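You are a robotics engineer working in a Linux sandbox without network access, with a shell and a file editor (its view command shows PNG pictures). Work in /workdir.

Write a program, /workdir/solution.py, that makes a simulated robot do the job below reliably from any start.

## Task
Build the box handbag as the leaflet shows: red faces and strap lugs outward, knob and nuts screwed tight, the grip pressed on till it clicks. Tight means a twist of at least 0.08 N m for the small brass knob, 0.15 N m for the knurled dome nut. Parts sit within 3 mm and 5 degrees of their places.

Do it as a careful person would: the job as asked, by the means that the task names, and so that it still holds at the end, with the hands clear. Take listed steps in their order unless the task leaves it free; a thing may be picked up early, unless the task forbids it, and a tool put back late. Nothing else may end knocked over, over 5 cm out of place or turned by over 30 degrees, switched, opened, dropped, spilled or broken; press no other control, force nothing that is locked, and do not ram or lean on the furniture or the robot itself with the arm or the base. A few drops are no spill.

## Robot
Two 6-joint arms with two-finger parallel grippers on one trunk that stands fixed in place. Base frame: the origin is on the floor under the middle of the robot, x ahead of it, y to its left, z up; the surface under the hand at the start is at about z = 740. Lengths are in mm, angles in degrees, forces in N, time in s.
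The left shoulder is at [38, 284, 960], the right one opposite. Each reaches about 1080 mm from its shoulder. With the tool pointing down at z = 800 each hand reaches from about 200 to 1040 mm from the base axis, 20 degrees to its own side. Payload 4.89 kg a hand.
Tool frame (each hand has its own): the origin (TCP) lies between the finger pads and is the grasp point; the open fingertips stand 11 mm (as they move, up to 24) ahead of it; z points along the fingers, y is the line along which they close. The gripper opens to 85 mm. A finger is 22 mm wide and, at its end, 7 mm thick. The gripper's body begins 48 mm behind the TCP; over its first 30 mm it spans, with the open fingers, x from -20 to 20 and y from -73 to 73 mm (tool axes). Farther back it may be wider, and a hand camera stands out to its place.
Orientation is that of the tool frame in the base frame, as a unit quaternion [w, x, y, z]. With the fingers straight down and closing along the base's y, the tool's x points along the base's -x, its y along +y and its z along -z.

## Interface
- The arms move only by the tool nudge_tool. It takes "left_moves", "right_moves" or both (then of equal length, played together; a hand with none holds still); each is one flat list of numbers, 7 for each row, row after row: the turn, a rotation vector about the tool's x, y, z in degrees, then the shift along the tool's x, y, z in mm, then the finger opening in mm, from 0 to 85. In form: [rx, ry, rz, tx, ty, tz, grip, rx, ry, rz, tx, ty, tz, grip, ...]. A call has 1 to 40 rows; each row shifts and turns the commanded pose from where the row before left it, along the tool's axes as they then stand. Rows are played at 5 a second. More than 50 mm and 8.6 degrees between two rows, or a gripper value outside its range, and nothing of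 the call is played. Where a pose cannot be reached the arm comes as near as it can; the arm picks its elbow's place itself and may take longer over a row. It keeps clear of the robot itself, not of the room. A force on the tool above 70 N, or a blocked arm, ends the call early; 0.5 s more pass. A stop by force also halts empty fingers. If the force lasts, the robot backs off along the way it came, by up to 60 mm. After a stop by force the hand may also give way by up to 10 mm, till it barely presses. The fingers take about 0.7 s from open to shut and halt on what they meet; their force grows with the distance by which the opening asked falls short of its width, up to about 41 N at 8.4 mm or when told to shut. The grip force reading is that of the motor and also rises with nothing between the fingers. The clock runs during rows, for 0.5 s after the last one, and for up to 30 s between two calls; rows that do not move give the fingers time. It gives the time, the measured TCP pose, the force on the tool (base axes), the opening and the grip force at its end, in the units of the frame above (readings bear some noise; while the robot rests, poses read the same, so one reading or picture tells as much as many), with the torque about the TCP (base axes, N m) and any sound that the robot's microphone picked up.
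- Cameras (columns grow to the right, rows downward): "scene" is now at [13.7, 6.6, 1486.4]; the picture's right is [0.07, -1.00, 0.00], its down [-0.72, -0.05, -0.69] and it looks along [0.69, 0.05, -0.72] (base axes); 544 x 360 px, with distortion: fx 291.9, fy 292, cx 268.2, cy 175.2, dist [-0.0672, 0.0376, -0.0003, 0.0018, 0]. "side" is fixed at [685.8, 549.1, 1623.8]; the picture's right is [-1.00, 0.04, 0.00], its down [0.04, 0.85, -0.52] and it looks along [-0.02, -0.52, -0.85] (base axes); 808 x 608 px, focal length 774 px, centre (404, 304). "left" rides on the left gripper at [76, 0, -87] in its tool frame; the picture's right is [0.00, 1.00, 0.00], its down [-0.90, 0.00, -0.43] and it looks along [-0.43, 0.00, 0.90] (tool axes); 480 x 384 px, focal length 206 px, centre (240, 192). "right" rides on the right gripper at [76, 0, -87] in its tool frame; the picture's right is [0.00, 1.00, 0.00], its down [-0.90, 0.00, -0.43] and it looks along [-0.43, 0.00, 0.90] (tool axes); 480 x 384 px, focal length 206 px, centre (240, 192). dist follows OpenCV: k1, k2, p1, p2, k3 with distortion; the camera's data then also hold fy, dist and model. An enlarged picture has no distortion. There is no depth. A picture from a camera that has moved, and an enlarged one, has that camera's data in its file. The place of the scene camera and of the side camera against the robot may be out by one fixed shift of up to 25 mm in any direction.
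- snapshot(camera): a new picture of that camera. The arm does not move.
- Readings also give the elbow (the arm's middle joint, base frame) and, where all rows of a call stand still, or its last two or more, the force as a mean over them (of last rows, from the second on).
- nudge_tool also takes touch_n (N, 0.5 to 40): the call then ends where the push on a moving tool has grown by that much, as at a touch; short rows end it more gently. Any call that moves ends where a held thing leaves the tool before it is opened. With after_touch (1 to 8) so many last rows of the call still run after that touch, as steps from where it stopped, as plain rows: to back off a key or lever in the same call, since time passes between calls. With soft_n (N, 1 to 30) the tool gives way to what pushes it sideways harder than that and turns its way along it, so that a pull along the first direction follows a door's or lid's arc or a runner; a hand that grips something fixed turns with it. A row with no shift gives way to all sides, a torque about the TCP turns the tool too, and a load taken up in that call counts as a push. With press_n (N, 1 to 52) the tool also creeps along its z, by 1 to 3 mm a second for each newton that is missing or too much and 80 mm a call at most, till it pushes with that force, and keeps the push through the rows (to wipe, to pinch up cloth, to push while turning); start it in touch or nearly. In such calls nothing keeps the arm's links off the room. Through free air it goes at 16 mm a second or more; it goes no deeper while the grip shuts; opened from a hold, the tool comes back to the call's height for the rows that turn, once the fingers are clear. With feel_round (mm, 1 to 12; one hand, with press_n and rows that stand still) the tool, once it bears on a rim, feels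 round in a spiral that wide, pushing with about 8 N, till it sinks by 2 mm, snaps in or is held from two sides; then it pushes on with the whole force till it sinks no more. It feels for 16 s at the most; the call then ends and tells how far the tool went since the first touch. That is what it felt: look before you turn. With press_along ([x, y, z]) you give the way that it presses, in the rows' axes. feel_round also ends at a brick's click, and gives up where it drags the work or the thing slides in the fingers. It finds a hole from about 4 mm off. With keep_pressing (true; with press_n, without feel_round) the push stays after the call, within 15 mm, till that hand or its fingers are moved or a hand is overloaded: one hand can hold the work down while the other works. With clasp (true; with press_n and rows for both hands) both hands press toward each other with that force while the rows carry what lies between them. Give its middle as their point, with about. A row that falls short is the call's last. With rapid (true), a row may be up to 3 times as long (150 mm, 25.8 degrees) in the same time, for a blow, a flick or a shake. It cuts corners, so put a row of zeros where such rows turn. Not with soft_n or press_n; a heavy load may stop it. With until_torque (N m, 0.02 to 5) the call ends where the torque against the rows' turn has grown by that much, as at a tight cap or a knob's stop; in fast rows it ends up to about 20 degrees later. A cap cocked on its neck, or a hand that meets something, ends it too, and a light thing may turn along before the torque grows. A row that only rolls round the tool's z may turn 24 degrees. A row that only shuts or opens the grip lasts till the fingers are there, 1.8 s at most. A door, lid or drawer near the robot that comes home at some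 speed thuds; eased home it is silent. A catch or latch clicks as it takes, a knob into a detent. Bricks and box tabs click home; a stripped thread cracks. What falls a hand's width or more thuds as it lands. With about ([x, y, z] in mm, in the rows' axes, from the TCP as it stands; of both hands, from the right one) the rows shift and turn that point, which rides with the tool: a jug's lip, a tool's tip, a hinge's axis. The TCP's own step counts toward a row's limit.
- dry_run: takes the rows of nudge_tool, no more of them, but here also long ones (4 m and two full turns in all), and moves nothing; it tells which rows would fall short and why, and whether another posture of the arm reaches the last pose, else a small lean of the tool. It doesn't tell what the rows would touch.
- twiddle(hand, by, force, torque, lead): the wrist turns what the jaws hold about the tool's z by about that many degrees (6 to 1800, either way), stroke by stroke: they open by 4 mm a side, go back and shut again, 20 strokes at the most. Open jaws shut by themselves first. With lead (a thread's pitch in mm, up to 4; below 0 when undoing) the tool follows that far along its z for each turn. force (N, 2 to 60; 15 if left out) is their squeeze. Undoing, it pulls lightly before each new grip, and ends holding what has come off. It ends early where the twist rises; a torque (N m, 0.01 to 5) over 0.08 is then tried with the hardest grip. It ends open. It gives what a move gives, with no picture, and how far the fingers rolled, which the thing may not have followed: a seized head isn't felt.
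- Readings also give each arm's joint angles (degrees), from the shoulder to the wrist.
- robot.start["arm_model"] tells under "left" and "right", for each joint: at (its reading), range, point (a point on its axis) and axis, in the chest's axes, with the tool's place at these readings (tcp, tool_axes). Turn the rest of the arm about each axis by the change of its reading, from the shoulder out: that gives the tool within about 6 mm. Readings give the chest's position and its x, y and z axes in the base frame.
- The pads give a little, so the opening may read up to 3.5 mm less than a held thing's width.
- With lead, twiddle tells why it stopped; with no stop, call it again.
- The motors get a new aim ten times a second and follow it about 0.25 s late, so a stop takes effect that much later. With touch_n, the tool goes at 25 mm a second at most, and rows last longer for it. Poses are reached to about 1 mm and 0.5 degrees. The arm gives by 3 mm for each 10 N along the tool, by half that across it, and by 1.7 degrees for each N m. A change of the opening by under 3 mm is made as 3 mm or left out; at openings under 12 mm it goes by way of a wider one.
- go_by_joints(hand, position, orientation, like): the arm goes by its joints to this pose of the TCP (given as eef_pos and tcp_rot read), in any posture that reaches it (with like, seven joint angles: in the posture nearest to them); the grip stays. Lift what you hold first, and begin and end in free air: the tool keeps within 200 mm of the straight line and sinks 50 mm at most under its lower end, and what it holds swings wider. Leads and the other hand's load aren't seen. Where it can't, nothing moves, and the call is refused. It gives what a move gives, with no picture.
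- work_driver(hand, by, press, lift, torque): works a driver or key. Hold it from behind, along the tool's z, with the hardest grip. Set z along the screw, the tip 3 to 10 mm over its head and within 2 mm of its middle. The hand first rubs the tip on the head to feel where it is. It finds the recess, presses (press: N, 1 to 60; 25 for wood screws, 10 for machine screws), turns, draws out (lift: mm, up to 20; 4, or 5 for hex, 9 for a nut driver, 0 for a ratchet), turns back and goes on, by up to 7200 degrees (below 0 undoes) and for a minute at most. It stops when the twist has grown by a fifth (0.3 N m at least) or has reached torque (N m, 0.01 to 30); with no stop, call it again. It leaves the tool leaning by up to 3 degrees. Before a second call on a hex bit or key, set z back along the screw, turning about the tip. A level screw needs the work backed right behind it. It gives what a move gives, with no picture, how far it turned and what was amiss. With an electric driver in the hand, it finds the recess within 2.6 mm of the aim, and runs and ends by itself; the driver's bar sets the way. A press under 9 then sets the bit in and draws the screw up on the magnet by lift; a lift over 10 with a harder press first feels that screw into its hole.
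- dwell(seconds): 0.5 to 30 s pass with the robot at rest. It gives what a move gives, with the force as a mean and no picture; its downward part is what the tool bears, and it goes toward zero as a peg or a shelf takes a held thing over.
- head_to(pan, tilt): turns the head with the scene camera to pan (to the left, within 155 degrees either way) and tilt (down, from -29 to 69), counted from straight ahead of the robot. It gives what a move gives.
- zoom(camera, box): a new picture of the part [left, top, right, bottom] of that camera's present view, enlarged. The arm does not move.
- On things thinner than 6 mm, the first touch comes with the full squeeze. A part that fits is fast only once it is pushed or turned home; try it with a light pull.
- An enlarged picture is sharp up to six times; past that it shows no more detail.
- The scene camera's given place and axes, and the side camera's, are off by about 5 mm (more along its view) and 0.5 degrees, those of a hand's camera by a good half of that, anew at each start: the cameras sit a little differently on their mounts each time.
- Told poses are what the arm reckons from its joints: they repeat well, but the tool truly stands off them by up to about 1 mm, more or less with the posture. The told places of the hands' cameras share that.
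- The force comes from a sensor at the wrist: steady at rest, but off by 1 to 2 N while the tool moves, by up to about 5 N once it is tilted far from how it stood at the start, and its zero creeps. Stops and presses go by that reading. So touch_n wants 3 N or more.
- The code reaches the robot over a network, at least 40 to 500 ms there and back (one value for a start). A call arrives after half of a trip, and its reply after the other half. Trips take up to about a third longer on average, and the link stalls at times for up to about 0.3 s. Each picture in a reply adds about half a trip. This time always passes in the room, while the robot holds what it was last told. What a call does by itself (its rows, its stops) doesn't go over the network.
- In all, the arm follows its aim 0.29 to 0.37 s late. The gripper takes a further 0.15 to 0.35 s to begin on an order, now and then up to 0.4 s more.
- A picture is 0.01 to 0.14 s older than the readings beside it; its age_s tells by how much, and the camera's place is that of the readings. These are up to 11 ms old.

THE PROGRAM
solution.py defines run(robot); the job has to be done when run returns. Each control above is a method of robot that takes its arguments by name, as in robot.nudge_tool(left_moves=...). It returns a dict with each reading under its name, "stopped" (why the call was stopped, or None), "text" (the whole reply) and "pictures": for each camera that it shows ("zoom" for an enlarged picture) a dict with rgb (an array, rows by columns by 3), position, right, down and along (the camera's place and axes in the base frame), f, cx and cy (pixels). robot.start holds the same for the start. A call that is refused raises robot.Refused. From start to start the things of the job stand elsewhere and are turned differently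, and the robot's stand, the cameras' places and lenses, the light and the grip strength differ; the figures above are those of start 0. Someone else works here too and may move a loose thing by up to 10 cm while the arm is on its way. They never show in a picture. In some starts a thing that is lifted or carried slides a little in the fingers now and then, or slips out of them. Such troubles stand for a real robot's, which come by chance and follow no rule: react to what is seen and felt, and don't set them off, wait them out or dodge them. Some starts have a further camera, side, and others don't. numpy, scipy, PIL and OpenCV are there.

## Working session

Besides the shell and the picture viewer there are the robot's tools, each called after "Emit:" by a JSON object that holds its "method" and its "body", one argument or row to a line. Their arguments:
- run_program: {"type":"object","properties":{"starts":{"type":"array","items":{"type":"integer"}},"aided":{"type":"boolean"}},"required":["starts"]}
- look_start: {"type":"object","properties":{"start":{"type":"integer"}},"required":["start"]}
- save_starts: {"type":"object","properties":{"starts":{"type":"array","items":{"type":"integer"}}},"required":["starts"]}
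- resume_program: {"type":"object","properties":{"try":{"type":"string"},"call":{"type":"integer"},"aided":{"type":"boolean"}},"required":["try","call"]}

Start 0 reads:
clock: 0.0
left_eef_pos: [519.9, 209.8, 1074.9]
left_tcp_rot: [0.0, 0.0, 1.0, 0.0]
left_wrist_force: [0.0, 0.0, 0.0]
left_wrist_torque: [0.0, 0.0, 0.0]
left_width: 85.2
left_finger_force: 0.1
left_joint angles: [9.2, 0.2, 0.0, 99.8, 100.0, 90.0, 9.2]
left_elbow: [60.0, 413.0, 1384.9]
right_eef_pos: [610.6, -226.8, 1054.3]
right_tcp_rot: [0.0, 0.0, 1.0, 0.0]
right_wrist_force: [0.0, 0.0, 0.0]
right_wrist_torque: [0.0, 0.0, 0.0]
right_width: 85.2
right_finger_force: 0.1
right_joint angles: [6.0, 11.4, 0.0, 90.4, 101.9, 90.0, 6.0]
right_elbow: [143.0, -403.9, 1377.0]
chest position: [0.0, 0.1, 959.9]
chest axes: [[1.0, 0.0, 0.0], [0.0, 1.0, 0.0], [0.0, 0.0, 1.0]]
head pan, tilt: [3.8, 46.4]
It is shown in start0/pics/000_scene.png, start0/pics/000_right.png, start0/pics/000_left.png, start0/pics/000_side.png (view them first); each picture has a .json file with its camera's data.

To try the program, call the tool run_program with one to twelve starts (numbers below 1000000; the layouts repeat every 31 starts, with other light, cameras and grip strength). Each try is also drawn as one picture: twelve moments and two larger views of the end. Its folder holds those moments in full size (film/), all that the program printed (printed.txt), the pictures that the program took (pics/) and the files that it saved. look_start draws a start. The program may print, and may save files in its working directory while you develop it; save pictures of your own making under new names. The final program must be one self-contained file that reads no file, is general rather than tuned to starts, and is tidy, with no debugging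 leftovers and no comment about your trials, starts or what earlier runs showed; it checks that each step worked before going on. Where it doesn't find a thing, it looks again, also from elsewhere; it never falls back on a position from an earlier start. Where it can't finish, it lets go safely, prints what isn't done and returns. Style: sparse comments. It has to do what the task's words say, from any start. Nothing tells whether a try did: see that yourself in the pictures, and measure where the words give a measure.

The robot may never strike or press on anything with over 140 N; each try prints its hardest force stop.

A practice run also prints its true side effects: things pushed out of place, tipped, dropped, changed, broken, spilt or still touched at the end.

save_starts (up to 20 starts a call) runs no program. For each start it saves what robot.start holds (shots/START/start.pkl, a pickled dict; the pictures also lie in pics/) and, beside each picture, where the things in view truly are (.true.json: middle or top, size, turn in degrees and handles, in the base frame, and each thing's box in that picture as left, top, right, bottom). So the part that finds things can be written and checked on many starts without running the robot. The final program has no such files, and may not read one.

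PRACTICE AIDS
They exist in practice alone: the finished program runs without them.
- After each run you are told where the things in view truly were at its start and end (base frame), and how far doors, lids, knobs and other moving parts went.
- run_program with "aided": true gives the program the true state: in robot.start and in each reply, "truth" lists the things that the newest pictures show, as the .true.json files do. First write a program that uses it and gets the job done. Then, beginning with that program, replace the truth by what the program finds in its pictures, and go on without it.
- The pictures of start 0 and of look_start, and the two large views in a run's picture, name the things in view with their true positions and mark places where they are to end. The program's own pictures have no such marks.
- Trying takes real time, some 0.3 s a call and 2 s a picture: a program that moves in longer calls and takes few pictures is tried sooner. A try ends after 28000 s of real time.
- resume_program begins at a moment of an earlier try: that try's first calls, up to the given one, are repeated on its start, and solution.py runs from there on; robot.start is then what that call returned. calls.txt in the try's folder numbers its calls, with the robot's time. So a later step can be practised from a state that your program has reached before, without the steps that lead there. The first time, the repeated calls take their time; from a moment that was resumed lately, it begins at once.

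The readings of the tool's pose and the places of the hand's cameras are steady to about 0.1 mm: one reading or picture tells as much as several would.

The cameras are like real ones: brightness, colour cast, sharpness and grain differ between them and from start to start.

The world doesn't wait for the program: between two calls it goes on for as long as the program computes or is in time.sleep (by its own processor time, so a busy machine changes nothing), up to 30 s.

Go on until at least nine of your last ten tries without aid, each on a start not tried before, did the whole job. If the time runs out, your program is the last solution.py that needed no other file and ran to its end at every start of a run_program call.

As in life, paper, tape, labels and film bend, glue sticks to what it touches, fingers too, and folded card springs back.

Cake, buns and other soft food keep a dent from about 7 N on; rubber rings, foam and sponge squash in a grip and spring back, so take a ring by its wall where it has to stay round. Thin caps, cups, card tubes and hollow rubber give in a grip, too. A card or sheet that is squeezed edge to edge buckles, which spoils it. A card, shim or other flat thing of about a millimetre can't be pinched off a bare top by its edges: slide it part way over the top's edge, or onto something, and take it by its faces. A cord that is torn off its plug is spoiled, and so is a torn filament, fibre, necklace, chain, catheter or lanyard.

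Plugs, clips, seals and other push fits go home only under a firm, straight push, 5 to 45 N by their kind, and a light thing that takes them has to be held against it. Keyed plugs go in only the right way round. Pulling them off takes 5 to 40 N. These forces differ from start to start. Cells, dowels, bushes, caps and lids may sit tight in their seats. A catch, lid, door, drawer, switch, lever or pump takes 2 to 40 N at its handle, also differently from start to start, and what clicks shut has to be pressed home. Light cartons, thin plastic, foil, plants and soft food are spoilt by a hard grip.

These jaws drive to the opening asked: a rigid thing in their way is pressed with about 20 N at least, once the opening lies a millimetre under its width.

```bash
cd /workdir; ls -laR . | head -60; cat start0/pics/*.json; nproc; free -g; python3 -V; pip list 2>/dev/null | head -60
```

```text
.:
total 16
drwxr-xr-x  4 agent agent 4096 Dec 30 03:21 .
drwxr-xr-x 22 root  root  4096 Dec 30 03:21 ..
drwxr-xr-x  2 agent agent 4096 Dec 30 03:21 pics
drwxr-xr-x  3 agent agent 4096 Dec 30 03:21 start0

./pics:
total 8
drwxr-xr-x 2 agent agent 4096 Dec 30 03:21 .
drwxr-xr-x 4 agent agent 4096 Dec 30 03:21 ..

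./start0:
total 12
drwxr-xr-x 3 agent agent 4096 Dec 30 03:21 .
drwxr-xr-x 4 agent agent 4096 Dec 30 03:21 ..
drwxr-xr-x 2 agent agent 4096 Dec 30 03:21 pics

./start0/pics:
total 1660
drwxr-xr-x 2 agent agent   4096 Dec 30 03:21 .
drwxr-xr-x 3 agent agent   4096 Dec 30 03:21 ..
-rw-r--r-- 1 agent agent    193 Jan  1  1970 000_left.json
-rw-r--r-- 1 agent agent 308499 Jan  1  1970 000_left.png
-rw-r--r-- 1 agent agent    195 Jan  1  1970 000_right.json
-rw-r--r-- 1 agent agent 256202 Jan  1  1970 000_right.png
-rw-r--r-- 1 agent agent    271 Jan  1  1970 000_scene.json
-rw-r--r-- 1 agent agent 334577 Jan  1  1970 000_scene.png
-rw-r--r-- 1 agent agent    195 Jan  1  1970 000_side.json
-rw-r--r-- 1 agent agent 767441 Jan  1  1970 000_side.png
{"position": [443.7, 210.4, 1162.0], "right": [-0.0009, 1.0, -0.001], "down": [0.9024, 0.0012, 0.4309], "along": [0.4309, -0.0006, -0.9024], "f": 205.5, "cx": 240.0, "cy": 192.0, "age_s": 0.02}{"position": [534.1, -227.1, 1141.2], "right": [-0.0009, 1.0, -0.0003], "down": [0.9021, 0.0009, 0.4313], "along": [0.4313, 0.0001, -0.9021], "f": 205.5, "cx": 240.0, "cy": 192.0, "age_s": 0.028}{"position": [13.7, 6.6, 1486.4], "right": [0.066, -0.9978, 0.0], "down": [-0.7226, -0.0478, -0.6896], "along": [0.6881, 0.0455, -0.7242], "f": 291.9, "cx": 268.2, "cy": 175.2, "fy": 292.0, "dist": [-0.0672, 0.0376, -0.0003, 0.0018, 0], "model": "radial", "age_s": 0.015}{"position": [685.8, 549.1, 1623.8], "right": [-0.9992, 0.0412, 0.0], "down": [0.0351, 0.8513, -0.5236], "along": [-0.0216, -0.5231, -0.852], "f": 773.8, "cx": 404.0, "cy": 304.0, "age_s": 0.047}2
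               total        used        free      shared  buff/cache   available
Mem:               3           0           3           0           0           3
Swap:              0           0           0
Python 3.13.15
```

View /workdir/start0/pics/000_scene.png

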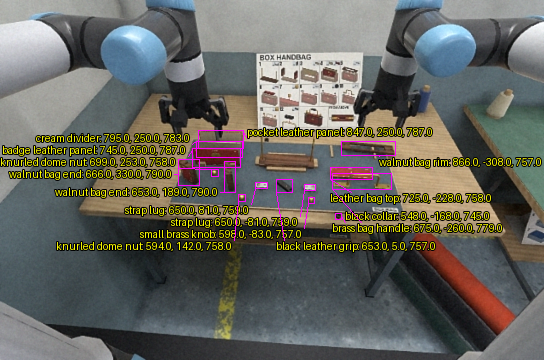

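View /workdir/start0/pics/000_side.png

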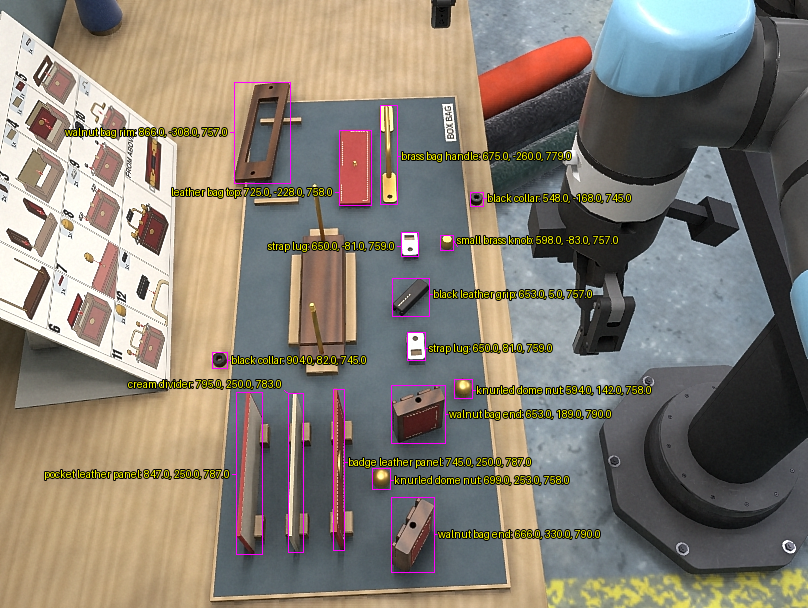

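View /workdir/start0/pics/000_left.png

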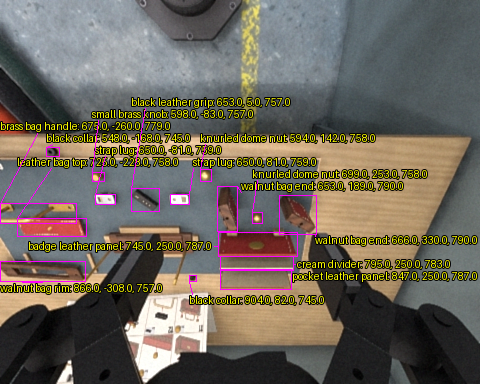

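View /workdir/start0/pics/000_right.png

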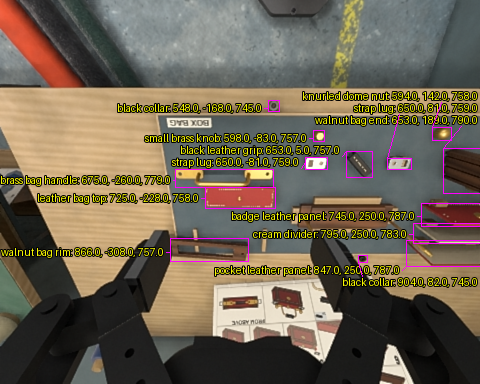

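```bash
cd /workdir; cat > solution.py <<'E'
import numpy as np, pickle
from PIL import Image
def run(robot):
    print(robot.start.keys())
    print({k:v for k,v in robot.start.items() if k not in ('pictures',)})
    r=robot.zoom(camera='scene',box=[250,48,370,138])
    print(r['text'])
    print({k:(v if k!='rgb' else v.shape) for k,v in r['pictures']['zoom'].items()})
    for b in ([255,55,315,100],[305,55,365,100],[255,92,315,137],[305,92,365,137]):
        r=robot.zoom(camera='scene',box=b)
    print(dir(robot))
E
```

```text
(no output)
```

Emit:
{"method": "run_program", "body": {
  "starts": [0],
  "aided": true
}}

```text
start 0: the program ran to its end; ended at 1 s after 5 calls; force stops 0; side effects: none; picture: runs/001_start0/film.png
truly, at the start (base frame, mm): walnut bag end middle [653.0, 189.0, 790.0], turned 109.0 degrees; walnut bag end middle [666.0, 330.0, 790.0], turned 149.0 degrees; badge leather panel middle [745.0, 250.0, 787.0], turned -90.0 degrees; cream divider middle [795.0, 250.0, 783.0], turned -90.0 degrees; pocket leather panel middle [847.0, 250.0, 787.0], turned 90.0 degrees; walnut bag rim middle [866.0, -308.0, 757.0], turned -96.0 degrees; leather bag top middle [725.0, -228.0, 758.0], turned 89.0 degrees; strap lug middle [650.0, 81.0, 759.0], turned 90.0 degrees; black collar middle [904.0, 82.0, 745.0], turned -178.0 degrees; strap lug middle [650.0, -81.0, 759.0], turned -90.0 degrees; black collar middle [548.0, -168.0, 745.0], turned -53.0 degrees; brass bag handle middle [675.0, -260.0, 779.0], turned -90.0 degrees; small brass knob middle [598.0, -83.0, 757.0], turned 180.0 degrees; black leather grip middle [653.0, 5.0, 757.0], turned -133.0 degrees; knurled dome nut middle [699.0, 253.0, 758.0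], turned -90.0 degrees; knurled dome nut middle [594.0, 142.0, 758.0], turned 178.0 degrees
truly, at the end (base frame, mm): walnut bag end middle [653.0, 189.0, 790.0], turned 109.0 degrees; walnut bag end middle [666.0, 330.0, 790.0], turned 149.0 degrees; badge leather panel middle [745.0, 250.0, 787.0], turned -90.0 degrees; cream divider middle [795.0, 250.0, 783.0], turned -90.0 degrees; pocket leather panel middle [847.0, 250.0, 787.0], turned 90.0 degrees; walnut bag rim middle [866.0, -308.0, 757.0], turned -96.0 degrees; leather bag top middle [725.0, -228.0, 758.0], turned 89.0 degrees; strap lug middle [650.0, 81.0, 759.0], turned 90.0 degrees; black collar middle [904.0, 82.0, 745.0], turned -178.0 degrees; strap lug middle [650.0, -81.0, 759.0], turned -90.0 degrees; black collar middle [548.0, -168.0, 745.0], turned -53.0 degrees; brass bag handle middle [675.0, -260.0, 779.0], turned -90.0 degrees; small brass knob middle [598.0, -83.0, 757.0], turned 180.0 degrees; black leather grip middle [653.0, 5.0, 757.0], turned -133.0 degrees; knurled dome nut middle [699.0, 253.0, 758.0], turned -90.0 degrees; knurled dome nut middle [594.0, 142.0, 758.0], turned 178.0 degrees
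133.0, 'tilt': 0, 'foot_top_z': [749.0, 765.0]}, {'name': 'knurled dome nut', 'centre': [699.0, 253.0, 758.0], 'size': [21.0, 20.0, 19.0], 'yaw': -90.0, 'tilt': 0, 'foot_top_z': [749.0, 768.0]}, {'name': 'knurled dome nut', 'centre': [594.0, 142.0, 758.0], 'size': [21.0, 20.0, 19.0], 'yaw': 178.0, 'tilt': 0, 'foot_top_z': [749.0, 768.0]}], 'arm_model': {'left': {'at': [9.19, 0.2, 0.0, 99.76, 99.97, 90.0, 9.19], 'range': [[-170.0, 170.0], [-95.0, 112.0], [0.0, 0.0], [2.0, 164.0], [-66.0, 273.0], [-170.0, 170.0], [-175.0, 175.0]], 'point': [[60.0, 420.0, 0.0], [38.0, 283.8, 0.0], [38.0, 283.8, 0.0], [60.4, 412.8, 425.0], [441.5, 351.2, 357.2], [421.2, 225.8, 357.2], [520.0, 209.9, 257.2]], 'axis': [[0.0, 0.0, -1.0], [0.1597, 0.9872, 0.0], [0.0, 0.0, 0.0], [0.1597, 0.9872, 0.0], [-0.1597, -0.9872, 0.0], [0.9872, -0.1597, 0.0001], [-0.0001, 0.0, 1.0]], 'slides': [False, False, False, False, False, False, False], 'tcp': [520.0, 209.9, 115.1], 'tool_axes': [[-1.0, -0.0001, -0.0001], [-0.0001, 1.0, 0.0], [0.0001, 0.0, -1.0]]}, 'right': {'at': [6.02, 11.39, 0.0, 90.43, 101.86, 89.97, 6.0], 'range': [[-170.0, 170.0], [-95.0, 112.0], [0.0, 0.0], [2.0, 164.0], [-66.0, 273.0], [-170.0, 170.0], [-175.0, 175.0]], 'point': [[60.0, -420.0, 0.0], [45.5, -282.8, 0.0], [45.5, -282.8, 0.0], [142.8, -404.2, 416.6], [524.3, -364.0, 336.3], [511.0, -237.7, 336.3], [610.5, -227.1, 236.3]], 'axis': [[0.0, 0.0, 1.0], [-0.1049, 0.9945, 0.0], [0.0, 0.0, 0.0], [-0.1049, 0.9945, 0.0], [0.1049, -0.9945, 0.0], [-0.9945, -0.1049, -0.0006], [0.0006, 0.0006, -1.0]], 'slides': [False, False, False, False, False, False, False], 'tcp': [610.6, -227.0, 94.3], 'tool_axes': [[-1.0, -0.0005, -0.0006], [-0.0005, 1.0, 0.0006], [0.0006, 0.0006, -1.0]]}}}
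3.90 times; it has an f, cx and cy of its own
{'position': array([  13.7,    6.6, 1486.4]), 'right': array([ 0.066 , -0.9978,  0.    ]), 'down': array([-0.7226, -0.0478, -0.6896]), 'along': array([ 0.6881,  0.0455, -0.7242]), 'f': 1138.2, 'cx': 106.6, 'cy': 503.7, 'age_s': 0.045, 'rgb': (358, 544, 3)}
['Refused', '__class__', '__delattr__', '__dict__', '__dir__', '__doc__', '__eq__', '__firstlineno__', '__format__', '__ge__', '__getattr__', '__getattribute__', '__getstate__', '__gt__', '__hash__', '__init__', '__init_subclass__', '__le__', '__lt__', '__module__', '__ne__', '__new__', '__reduce__', '__reduce_ex__', '__repr__', '__setattr__', '__sizeof__', '__static_attributes__', '__str__', '__subclasshook__', '__weakref__', '_answer', '_n', 'start']
```

Emit:
{"method": "save_starts", "body": {
  "starts": [0,1,2,3,4,5,6,7,8,9,10,11,12,13,14,15,16,17,18,19]
}}

```text
shots/0: start.pkl, pics/000_scene.true.json, pics/000_right.true.json, pics/000_left.true.json, pics/000_side.true.json
shots/1: start.pkl, pics/000_scene.true.json, pics/000_right.true.json, pics/000_left.true.json, pics/000_side.true.json
shots/2: start.pkl, pics/000_scene.true.json, pics/000_right.true.json, pics/000_left.true.json, pics/000_side.true.json
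shots/3: start.pkl, pics/000_scene.true.json, pics/000_right.true.json, pics/000_left.true.json, pics/000_side.true.json
shots/4: start.pkl, pics/000_scene.true.json, pics/000_right.true.json, pics/000_left.true.json, pics/000_side.true.json
shots/5: start.pkl, pics/000_scene.true.json, pics/000_right.true.json, pics/000_left.true.json, pics/000_side.true.json
shots/6: start.pkl, pics/000_scene.true.json, pics/000_right.true.json, pics/000_left.true.json, pics/000_side.true.json
shots/7: start.pkl, pics/000_scene.true.json, pics/000_right.true.json, pics/000_left.true.json, pics/000_side.true.json
shots/8: start.pkl, pics/000_scene.true.json, pics/000_right.true.json, pics/000_left.true.json, pics/000_side.true.json
shots/9: start.pkl, pics/000_scene.true.json, pics/000_right.true.json, pics/000_left.true.json, pics/000_side.true.json
shots/10: start.pkl, pics/000_scene.true.json, pics/000_right.true.json, pics/000_left.true.json, pics/000_side.true.json
shots/11: start.pkl, pics/000_scene.true.json, pics/000_right.true.json, pics/000_left.true.json, pics/000_side.true.json
shots/12: start.pkl, pics/000_scene.true.json, pics/000_right.true.json, pics/000_left.true.json, pics/000_side.true.json
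shots/13: start.pkl, pics/000_scene.true.json, pics/000_right.true.json, pics/000_left.true.json, pics/000_side.true.json
shots/14: start.pkl, pics/000_scene.true.json, pics/000_right.true.json, pics/000_left.true.json, pics/000_side.true.json
shots/15: start.pkl, pics/000_scene.true.json, pics/000_right.true.json, pics/000_left.true.json, pics/000_side.true.json
shots/16: start.pkl, pics/000_scene.true.json, pics/000_right.true.json, pics/000_left.true.json, pics/000_side.true.json
shots/17: start.pkl, pics/000_scene.true.json, pics/000_right.true.json, pics/000_left.true.json, pics/000_side.true.json
shots/18: start.pkl, pics/000_scene.true.json, pics/000_right.true.json, pics/000_left.true.json, pics/000_side.true.json
shots/19: start.pkl, pics/000_scene.true.json, pics/000_right.true.json, pics/000_left.true.json, pics/000_side.true.json
```

```bash
cd /workdir; ls -R runs/001_start0; cat runs/001_start0/printed.txt | head -c 9000; echo; cat shots/0/pics/000_side.true.json
```

```text
runs/001_start0:
calls.txt
film
film.png
pics
printed.txt
solution.py

runs/001_start0/film:
00_0s.png
01_0s.png
02_0s.png
03_0s.png
04_0s.png
05_0s.png
06_1s.png
07_1s.png
08_1s.png
09_1s.png
10_1s.png
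11_1s.png

runs/001_start0/pics:
000_left.json
000_left.png
000_right.json
000_right.png
000_scene.json
000_scene.png
000_side.json
000_side.png
001_zoom.json
001_zoom.png
002_zoom.json
002_zoom.png
003_zoom.json
003_zoom.png
004_zoom.json
004_zoom.png
005_zoom.json
005_zoom.png
dict_keys(['stopped', 'text', 'clock', 'left_eef_pos', 'left_tcp_rot', 'left_wrist_force', 'left_wrist_torque', 'left_width', 'left_finger_force', 'left_joint angles', 'left_elbow', 'right_eef_pos', 'right_tcp_rot', 'right_wrist_force', 'right_wrist_torque', 'right_width', 'right_finger_force', 'right_joint angles', 'right_elbow', 'chest position', 'chest axes', 'head pan, tilt', 'truth', 'pictures', 'arm_model'])
{'stopped': None, 'text': 'clock: 0.0\nleft_eef_pos: [519.9, 209.8, 1074.9]\nleft_tcp_rot: [0.0, 0.0, 1.0, 0.0]\nleft_wrist_force: [0.0, 0.0, 0.0]\nleft_wrist_torque: [0.0, 0.0, 0.0]\nleft_width: 85.2\nleft_finger_force: 0.1\nleft_joint angles: [9.2, 0.2, 0.0, 99.8, 100.0, 90.0, 9.2]\nleft_elbow: [60.0, 413.0, 1384.9]\nright_eef_pos: [610.6, -226.8, 1054.3]\nright_tcp_rot: [0.0, 0.0, 1.0, 0.0]\nright_wrist_force: [0.0, 0.0, 0.0]\nright_wrist_torque: [0.0, 0.0, 0.0]\nright_width: 85.2\nright_finger_force: 0.1\nright_joint angles: [6.0, 11.4, 0.0, 90.4, 101.9, 90.0, 6.0]\nright_elbow: [143.0, -403.9, 1377.0]\nchest position: [0.0, 0.1, 959.9]\nchest axes: [[1.0, 0.0, 0.0], [0.0, 1.0, 0.0], [0.0, 0.0, 1.0]]\nhead pan, tilt: [3.8, 46.4]', 'clock': 0.0, 'left_eef_pos': [519.9, 209.8, 1074.9], 'left_tcp_rot': [0.0, 0.0, 1.0, 0.0], 'left_wrist_force': [0.0, 0.0, 0.0], 'left_wrist_torque': [0.0, 0.0, 0.0], 'left_width': 85.2, 'left_finger_force': 0.1, 'left_joint angles': [9.2, 0.2, 0.0, 99.8, 100.0, 90.0, 9.2], 'left_elbow': [60.0, 413.0, 1384.9], 'right_eef_pos': [610.6, -226.8, 1054.3], 'right_tcp_rot':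 [0.0, 0.0, 1.0, 0.0], 'right_wrist_force': [0.0, 0.0, 0.0], 'right_wrist_torque': [0.0, 0.0, 0.0], 'right_width': 85.2, 'right_finger_force': 0.1, 'right_joint angles': [6.0, 11.4, 0.0, 90.4, 101.9, 90.0, 6.0], 'right_elbow': [143.0, -403.9, 1377.0], 'chest position': [0.0, 0.1, 959.9], 'chest axes': [[1.0, 0.0, 0.0], [0.0, 1.0, 0.0], [0.0, 0.0, 1.0]], 'head pan, tilt': [3.8, 46.4], 'truth': [{'name': 'walnut bag end', 'centre': [653.0, 189.0, 790.0], 'size': [20.0, 58.0, 82.0], 'yaw': 109.0, 'tilt': 0, 'foot_top_z': [749.0, 831.0]}, {'name': 'walnut bag end', 'centre': [666.0, 330.0, 790.0], 'size': [20.0, 58.0, 82.0], 'yaw': 149.0, 'tilt': 0, 'foot_top_z': [749.0, 831.0]}, {'name': 'badge leather panel', 'centre': [745.0, 250.0, 787.0], 'size': [164.0, 6.0, 76.0], 'yaw': -90.0, 'tilt': 2, 'foot_top_z': [749.0, 826.0]}, {'name': 'cream divider', 'centre': [795.0, 250.0, 783.0], 'size': [164.0, 4.0, 68.0], 'yaw': -90.0, 'tilt': 0, 'foot_top_z': [749.0, 817.0]}, {'name': 'pocket leather panel', 'centre': [847.0, 250.0, 787.0], 'size': [164.0, 6.0, 76.0], 'yaw': 90.0, 'tilt': 2, 'foot_top_z': [749.0, 826.0]}, {'name': 'walnut bag rim', 'centre': [866.0, -308.0, 757.0], 'size': [196.0, 58.0, 8.0], 'yaw': -96.0, 'tilt': 11, 'foot_top_z': [746.0, 769.0]}, {'name': 'leather bag top', 'centre': [725.0, -228.0, 758.0], 'size': [144.0, 46.0, 18.0], 'yaw': 89.0, 'tilt': 0, 'foot_top_z': [749.0, 767.0]}, {'name': 'strap lug', 'centre': [650.0, 81.0, 759.0], 'size': [39.0, 22.0, 4.0], 'yaw': 90.0, 'tilt': 0, 'foot_top_z': [757.0, 761.0]}, {'name': 'black collar', 'centre': [904.0, 82.0, 745.0], 'size': [18.0, 17.0, 10.0], 'yaw': -178.0, 'tilt': 0, 'foot_top_z': [740.0, 750.0]}, {'name': 'strap lug', 'centre': [650.0, -81.0, 759.0], 'size': [39.0, 22.0, 4.0], 'yaw': -90.0, 'tilt': 0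, 'foot_top_z': [757.0, 761.0]}, {'name': 'black collar', 'centre': [548.0, -168.0, 745.0], 'size': [18.0, 17.0, 10.0], 'yaw': -53.0, 'tilt': 0, 'foot_top_z': [740.0, 750.0]}, {'name': 'brass bag handle', 'centre': [675.0, -260.0, 779.0], 'size': [196.0, 20.0, 61.0], 'yaw': -90.0, 'tilt': 0, 'foot_top_z': [749.0, 810.0]}, {'name': 'small brass knob', 'centre': [598.0, -83.0, 757.0], 'size': [18.0, 17.0, 16.0], 'yaw': 180.0, 'tilt': 0, 'foot_top_z': [749.0, 765.0]}, {'name': 'black leather grip', 'centre': [653.0, 5.0, 757.0], 'size': [56.0, 18.0, 16.0], 'yaw': -133.0, 'tilt': 0, 'foot_top_z': [749.0, 765.0]}, {'name': 'knurled dome nut', 'centre': [699.0, 253.0, 758.0], 'size': [21.0, 20.0, 19.0], 'yaw': -90.0, 'tilt': 0, 'foot_top_z': [749.0, 768.0]}, {'name': 'knurled dome nut', 'centre': [594.0, 142.0, 758.0], 'size': [21.0, 20.0, 19.0], 'yaw': 178.0, 'tilt': 0, 'foot_top_z': [749.0, 768.0]}], 'arm_model': {'left': {'at': [9.19, 0.2, 0.0, 99.76, 99.97, 90.0, 9.19], 'range': [[-170.0, 170.0], [-95.0, 112.0], [0.0, 0.0], [2.0, 164.0], [-66.0, 273.0], [-170.0, 170.0], [-175.0, 175.0]], 'point': [[60.0, 420.0, 0.0], [38.0, 283.8, 0.0], [38.0, 283.8, 0.0], [60.4, 412.8, 425.0], [441.5, 351.2, 357.2], [421.2, 225.8, 357.2], [520.0, 209.9, 257.2]], 'axis': [[0.0, 0.0, -1.0], [0.1597, 0.9872, 0.0], [0.0, 0.0, 0.0], [0.1597, 0.9872, 0.0], [-0.1597, -0.9872, 0.0], [0.9872, -0.1597, 0.0001], [-0.0001, 0.0, 1.0]], 'slides': [False, False, False, False, False, False, False], 'tcp': [520.0, 209.9, 115.1], 'tool_axes': [[-1.0, -0.0001, -0.0001], [-0.0001, 1.0, 0.0], [0.0001, 0.0, -1.0]]}, 'right': {'at': [6.02, 11.39, 0.0, 90.43, 101.86, 89.97, 6.0], 'range': [[-170.0, 170.0], [-95.0, 112.0], [0.0, 0.0], [2.0, 164.0], [-66.0, 273.0], [-170.0, 170.0], [-175.0, 175.0]], 'point': [[60.0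, -420.0, 0.0], [45.5, -282.8, 0.0], [45.5, -282.8, 0.0], [142.8, -404.2, 416.6], [524.3, -364.0, 336.3], [511.0, -237.7, 336.3], [610.5, -227.1, 236.3]], 'axis': [[0.0, 0.0, 1.0], [-0.1049, 0.9945, 0.0], [0.0, 0.0, 0.0], [-0.1049, 0.9945, 0.0], [0.1049, -0.9945, 0.0], [-0.9945, -0.1049, -0.0006], [0.0006, 0.0006, -1.0]], 'slides': [False, False, False, False, False, False, False], 'tcp': [610.6, -227.0, 94.3], 'tool_axes': [[-1.0, -0.0005, -0.0006], [-0.0005, 1.0, 0.0006], [0.0006, 0.0006, -1.0]]}}}
3.90 times; it has an f, cx and cy of its own
{'position': array([  13.7,    6.6, 1486.4]), 'right': array([ 0.066 , -0.9978,  0.    ]), 'down': array([-0.7226, -0.0478, -0.6896]), 'along': array([ 0.6881,  0.0455, -0.7242]), 'f': 1138.2, 'cx': 106.6, 'cy': 503.7, 'age_s': 0.045, 'rgb': (358, 544, 3)}
['Refused', '__class__', '__delattr__', '__dict__', '__dir__', '__doc__', '__eq__', '__firstlineno__', '__format__', '__ge__', '__getattr__', '__getattribute__', '__getstate__', '__gt__', '__hash__', '__init__', '__init_subclass__', '__le__', '__lt__', '__module__', '__ne__', '__new__', '__reduce__', '__reduce_ex__', '__repr__', '__setattr__', '__sizeof__', '__static_attributes__', '__str__', '__subclasshook__', '__weakref__', '_answer', '_n', 'start']

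{"time_s": 0.0, "things": [{"name": "walnut bag end", "centre": [653.0, 189.0, 790.0], "size": [20.0, 58.0, 82.0], "yaw": 109.0, "tilt": 0, "foot_top_z": [749.0, 831.0], "box": [391, 385, 445, 443]}, {"name": "walnut bag end", "centre": [666.0, 330.0, 790.0], "size": [20.0, 58.0, 82.0], "yaw": 149.0, "tilt": 0, "foot_top_z": [749.0, 831.0], "box": [391, 497, 434, 572]}, {"name": "badge leather panel", "centre": [745.0, 250.0, 787.0], "size": [164.0, 6.0, 76.0], "yaw": -90.0, "tilt": 2, "foot_top_z": [749.0, 826.0], "box": [333, 389, 344, 550]}, {"name": "cream divider", "centre": [795.0, 250.0, 783.0], "size": [164.0, 4.0, 68.0], "yaw": -90.0, "tilt": 0, "foot_top_z": [749.0, 817.0], "box": [288, 393, 303, 552]}, {"name": "pocket leather panel", "centre": [847.0, 250.0, 787.0], "size": [164.0, 6.0, 76.0], "yaw": 90.0, "tilt": 2, "foot_top_z": [749.0, 826.0], "box": [236, 392, 262, 554]}, {"name": "walnut bag rim", "centre": [866.0, -308.0, 757.0], "size": [196.0, 58.0, 8.0], "yaw": -96.0, "tilt": 11, "foot_top_z": [746.0, 769.0], "box": [234, 82, 290, 183]}, {"name": "leather bag top", "centre": [725.0, -228.0, 758.0], "size": [144.0, 46.0, 18.0], "yaw": 89.0, "tilt": 0, "foot_top_z": [749.0, 767.0], "box": [339, 130, 371, 205]}, {"name": "strap lug", "centre": [650.0, 81.0, 759.0], "size": [39.0, 22.0, 4.0], "yaw": 90.0, "tilt": 0, "foot_top_z": [757.0, 761.0], "box": [407, 332, 425, 360]}, {"name": "black collar", "centre": [904.0, 82.0, 745.0], "size": [18.0, 17.0, 10.0], "yaw": -178.0, "tilt": 0, "foot_top_z": [740.0, 750.0], "box": [212, 352, 227, 368]}, {"name": "strap lug", "centre": [650.0, -81.0, 759.0], "size": [39.0, 22.0, 4.0], "yaw": -90.0, "tilt": 0, "foot_top_z": [757.0, 761.0], "box": [401, 232, 418, 256]}, {"name": "black collar", "centre": [548.0, -168.0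, 745.0], "size": [18.0, 17.0, 10.0], "yaw": -53.0, "tilt": 0, "foot_top_z": [740.0, 750.0], "box": [470, 192, 483, 206]}, {"name": "brass bag handle", "centre": [675.0, -260.0, 779.0], "size": [196.0, 20.0, 61.0], "yaw": -90.0, "tilt": 0, "foot_top_z": [749.0, 810.0], "box": [380, 105, 397, 204]}, {"name": "small brass knob", "centre": [598.0, -83.0, 757.0], "size": [18.0, 17.0, 16.0], "yaw": 180.0, "tilt": 0, "foot_top_z": [749.0, 765.0], "box": [440, 235, 453, 250]}, {"name": "black leather grip", "centre": [653.0, 5.0, 757.0], "size": [56.0, 18.0, 16.0], "yaw": -133.0, "tilt": 0, "foot_top_z": [749.0, 765.0], "box": [392, 278, 429, 316]}, {"name": "knurled dome nut", "centre": [699.0, 253.0, 758.0], "size": [21.0, 20.0, 19.0], "yaw": -90.0, "tilt": 0, "foot_top_z": [749.0, 768.0], "box": [372, 468, 390, 489]}, {"name": "knurled dome nut", "centre": [594.0, 142.0, 758.0], "size": [21.0, 20.0, 19.0], "yaw": 178.0, "tilt": 0, "foot_top_z": [749.0, 768.0], "box": [454, 379, 472, 398]}]}
```

View /workdir/runs/001_start0/film.png

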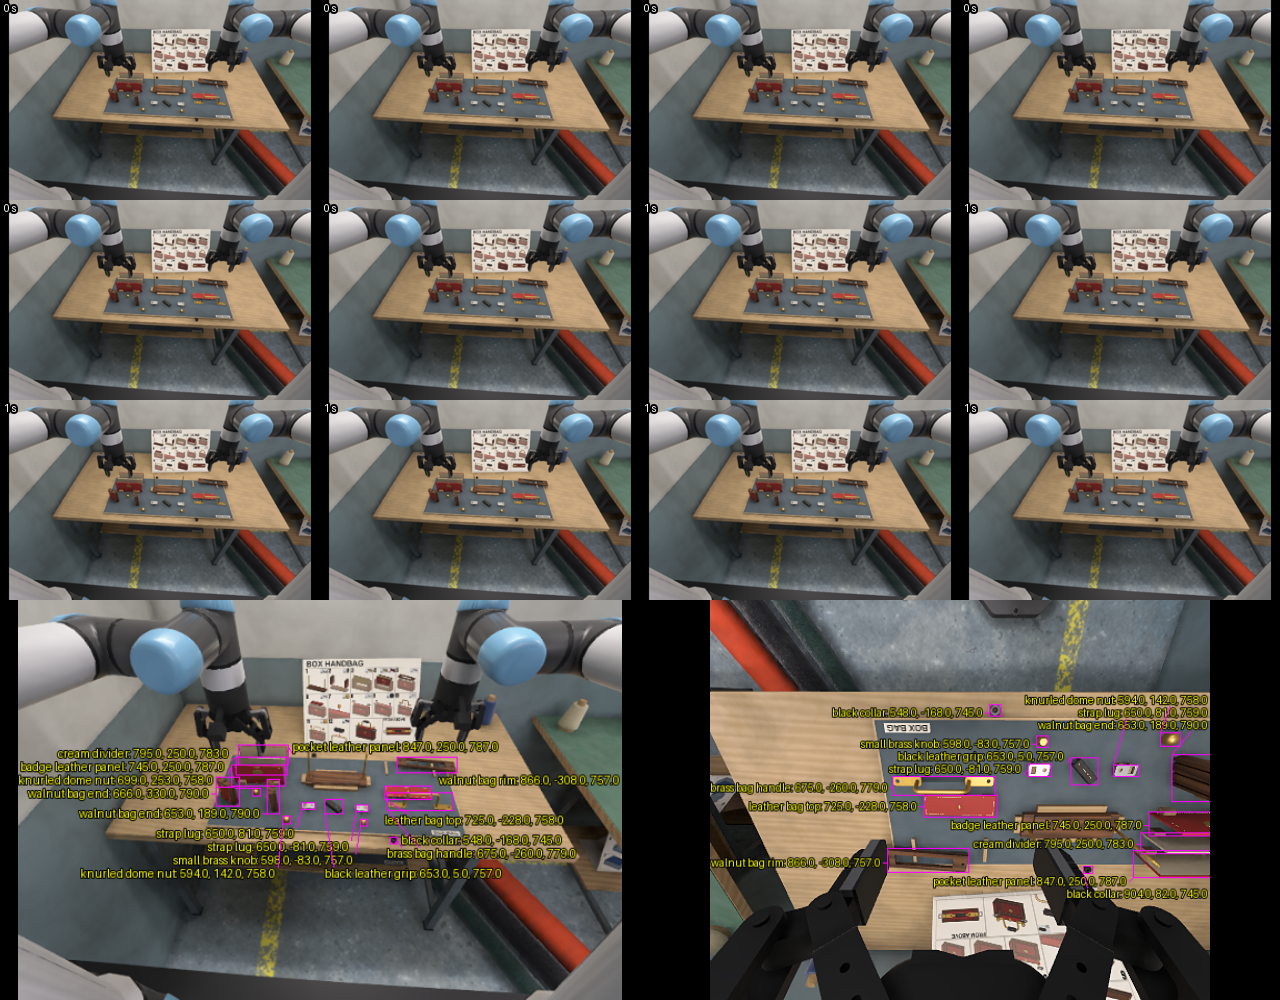

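```bash
cd /workdir; python3 -c "
from PIL import Image
ims=[Image.open(f'runs/001_start0/pics/00{i}_zoom.png') for i in range(2,6)]
print([i.size for i in ims])
w,h=ims[0].size
o=Image.new('RGB',(2*w,2*h))
for k,i in enumerate(ims): o.paste(i,((k%2)*w,(k//2)*h))
o=o.resize((o.width*3//2,o.height*3//2),Image.LANCZOS)
o.save('pics/leaf.png')"
```

```text
[(544, 358), (544, 358), (544, 358), (544, 358)]
```

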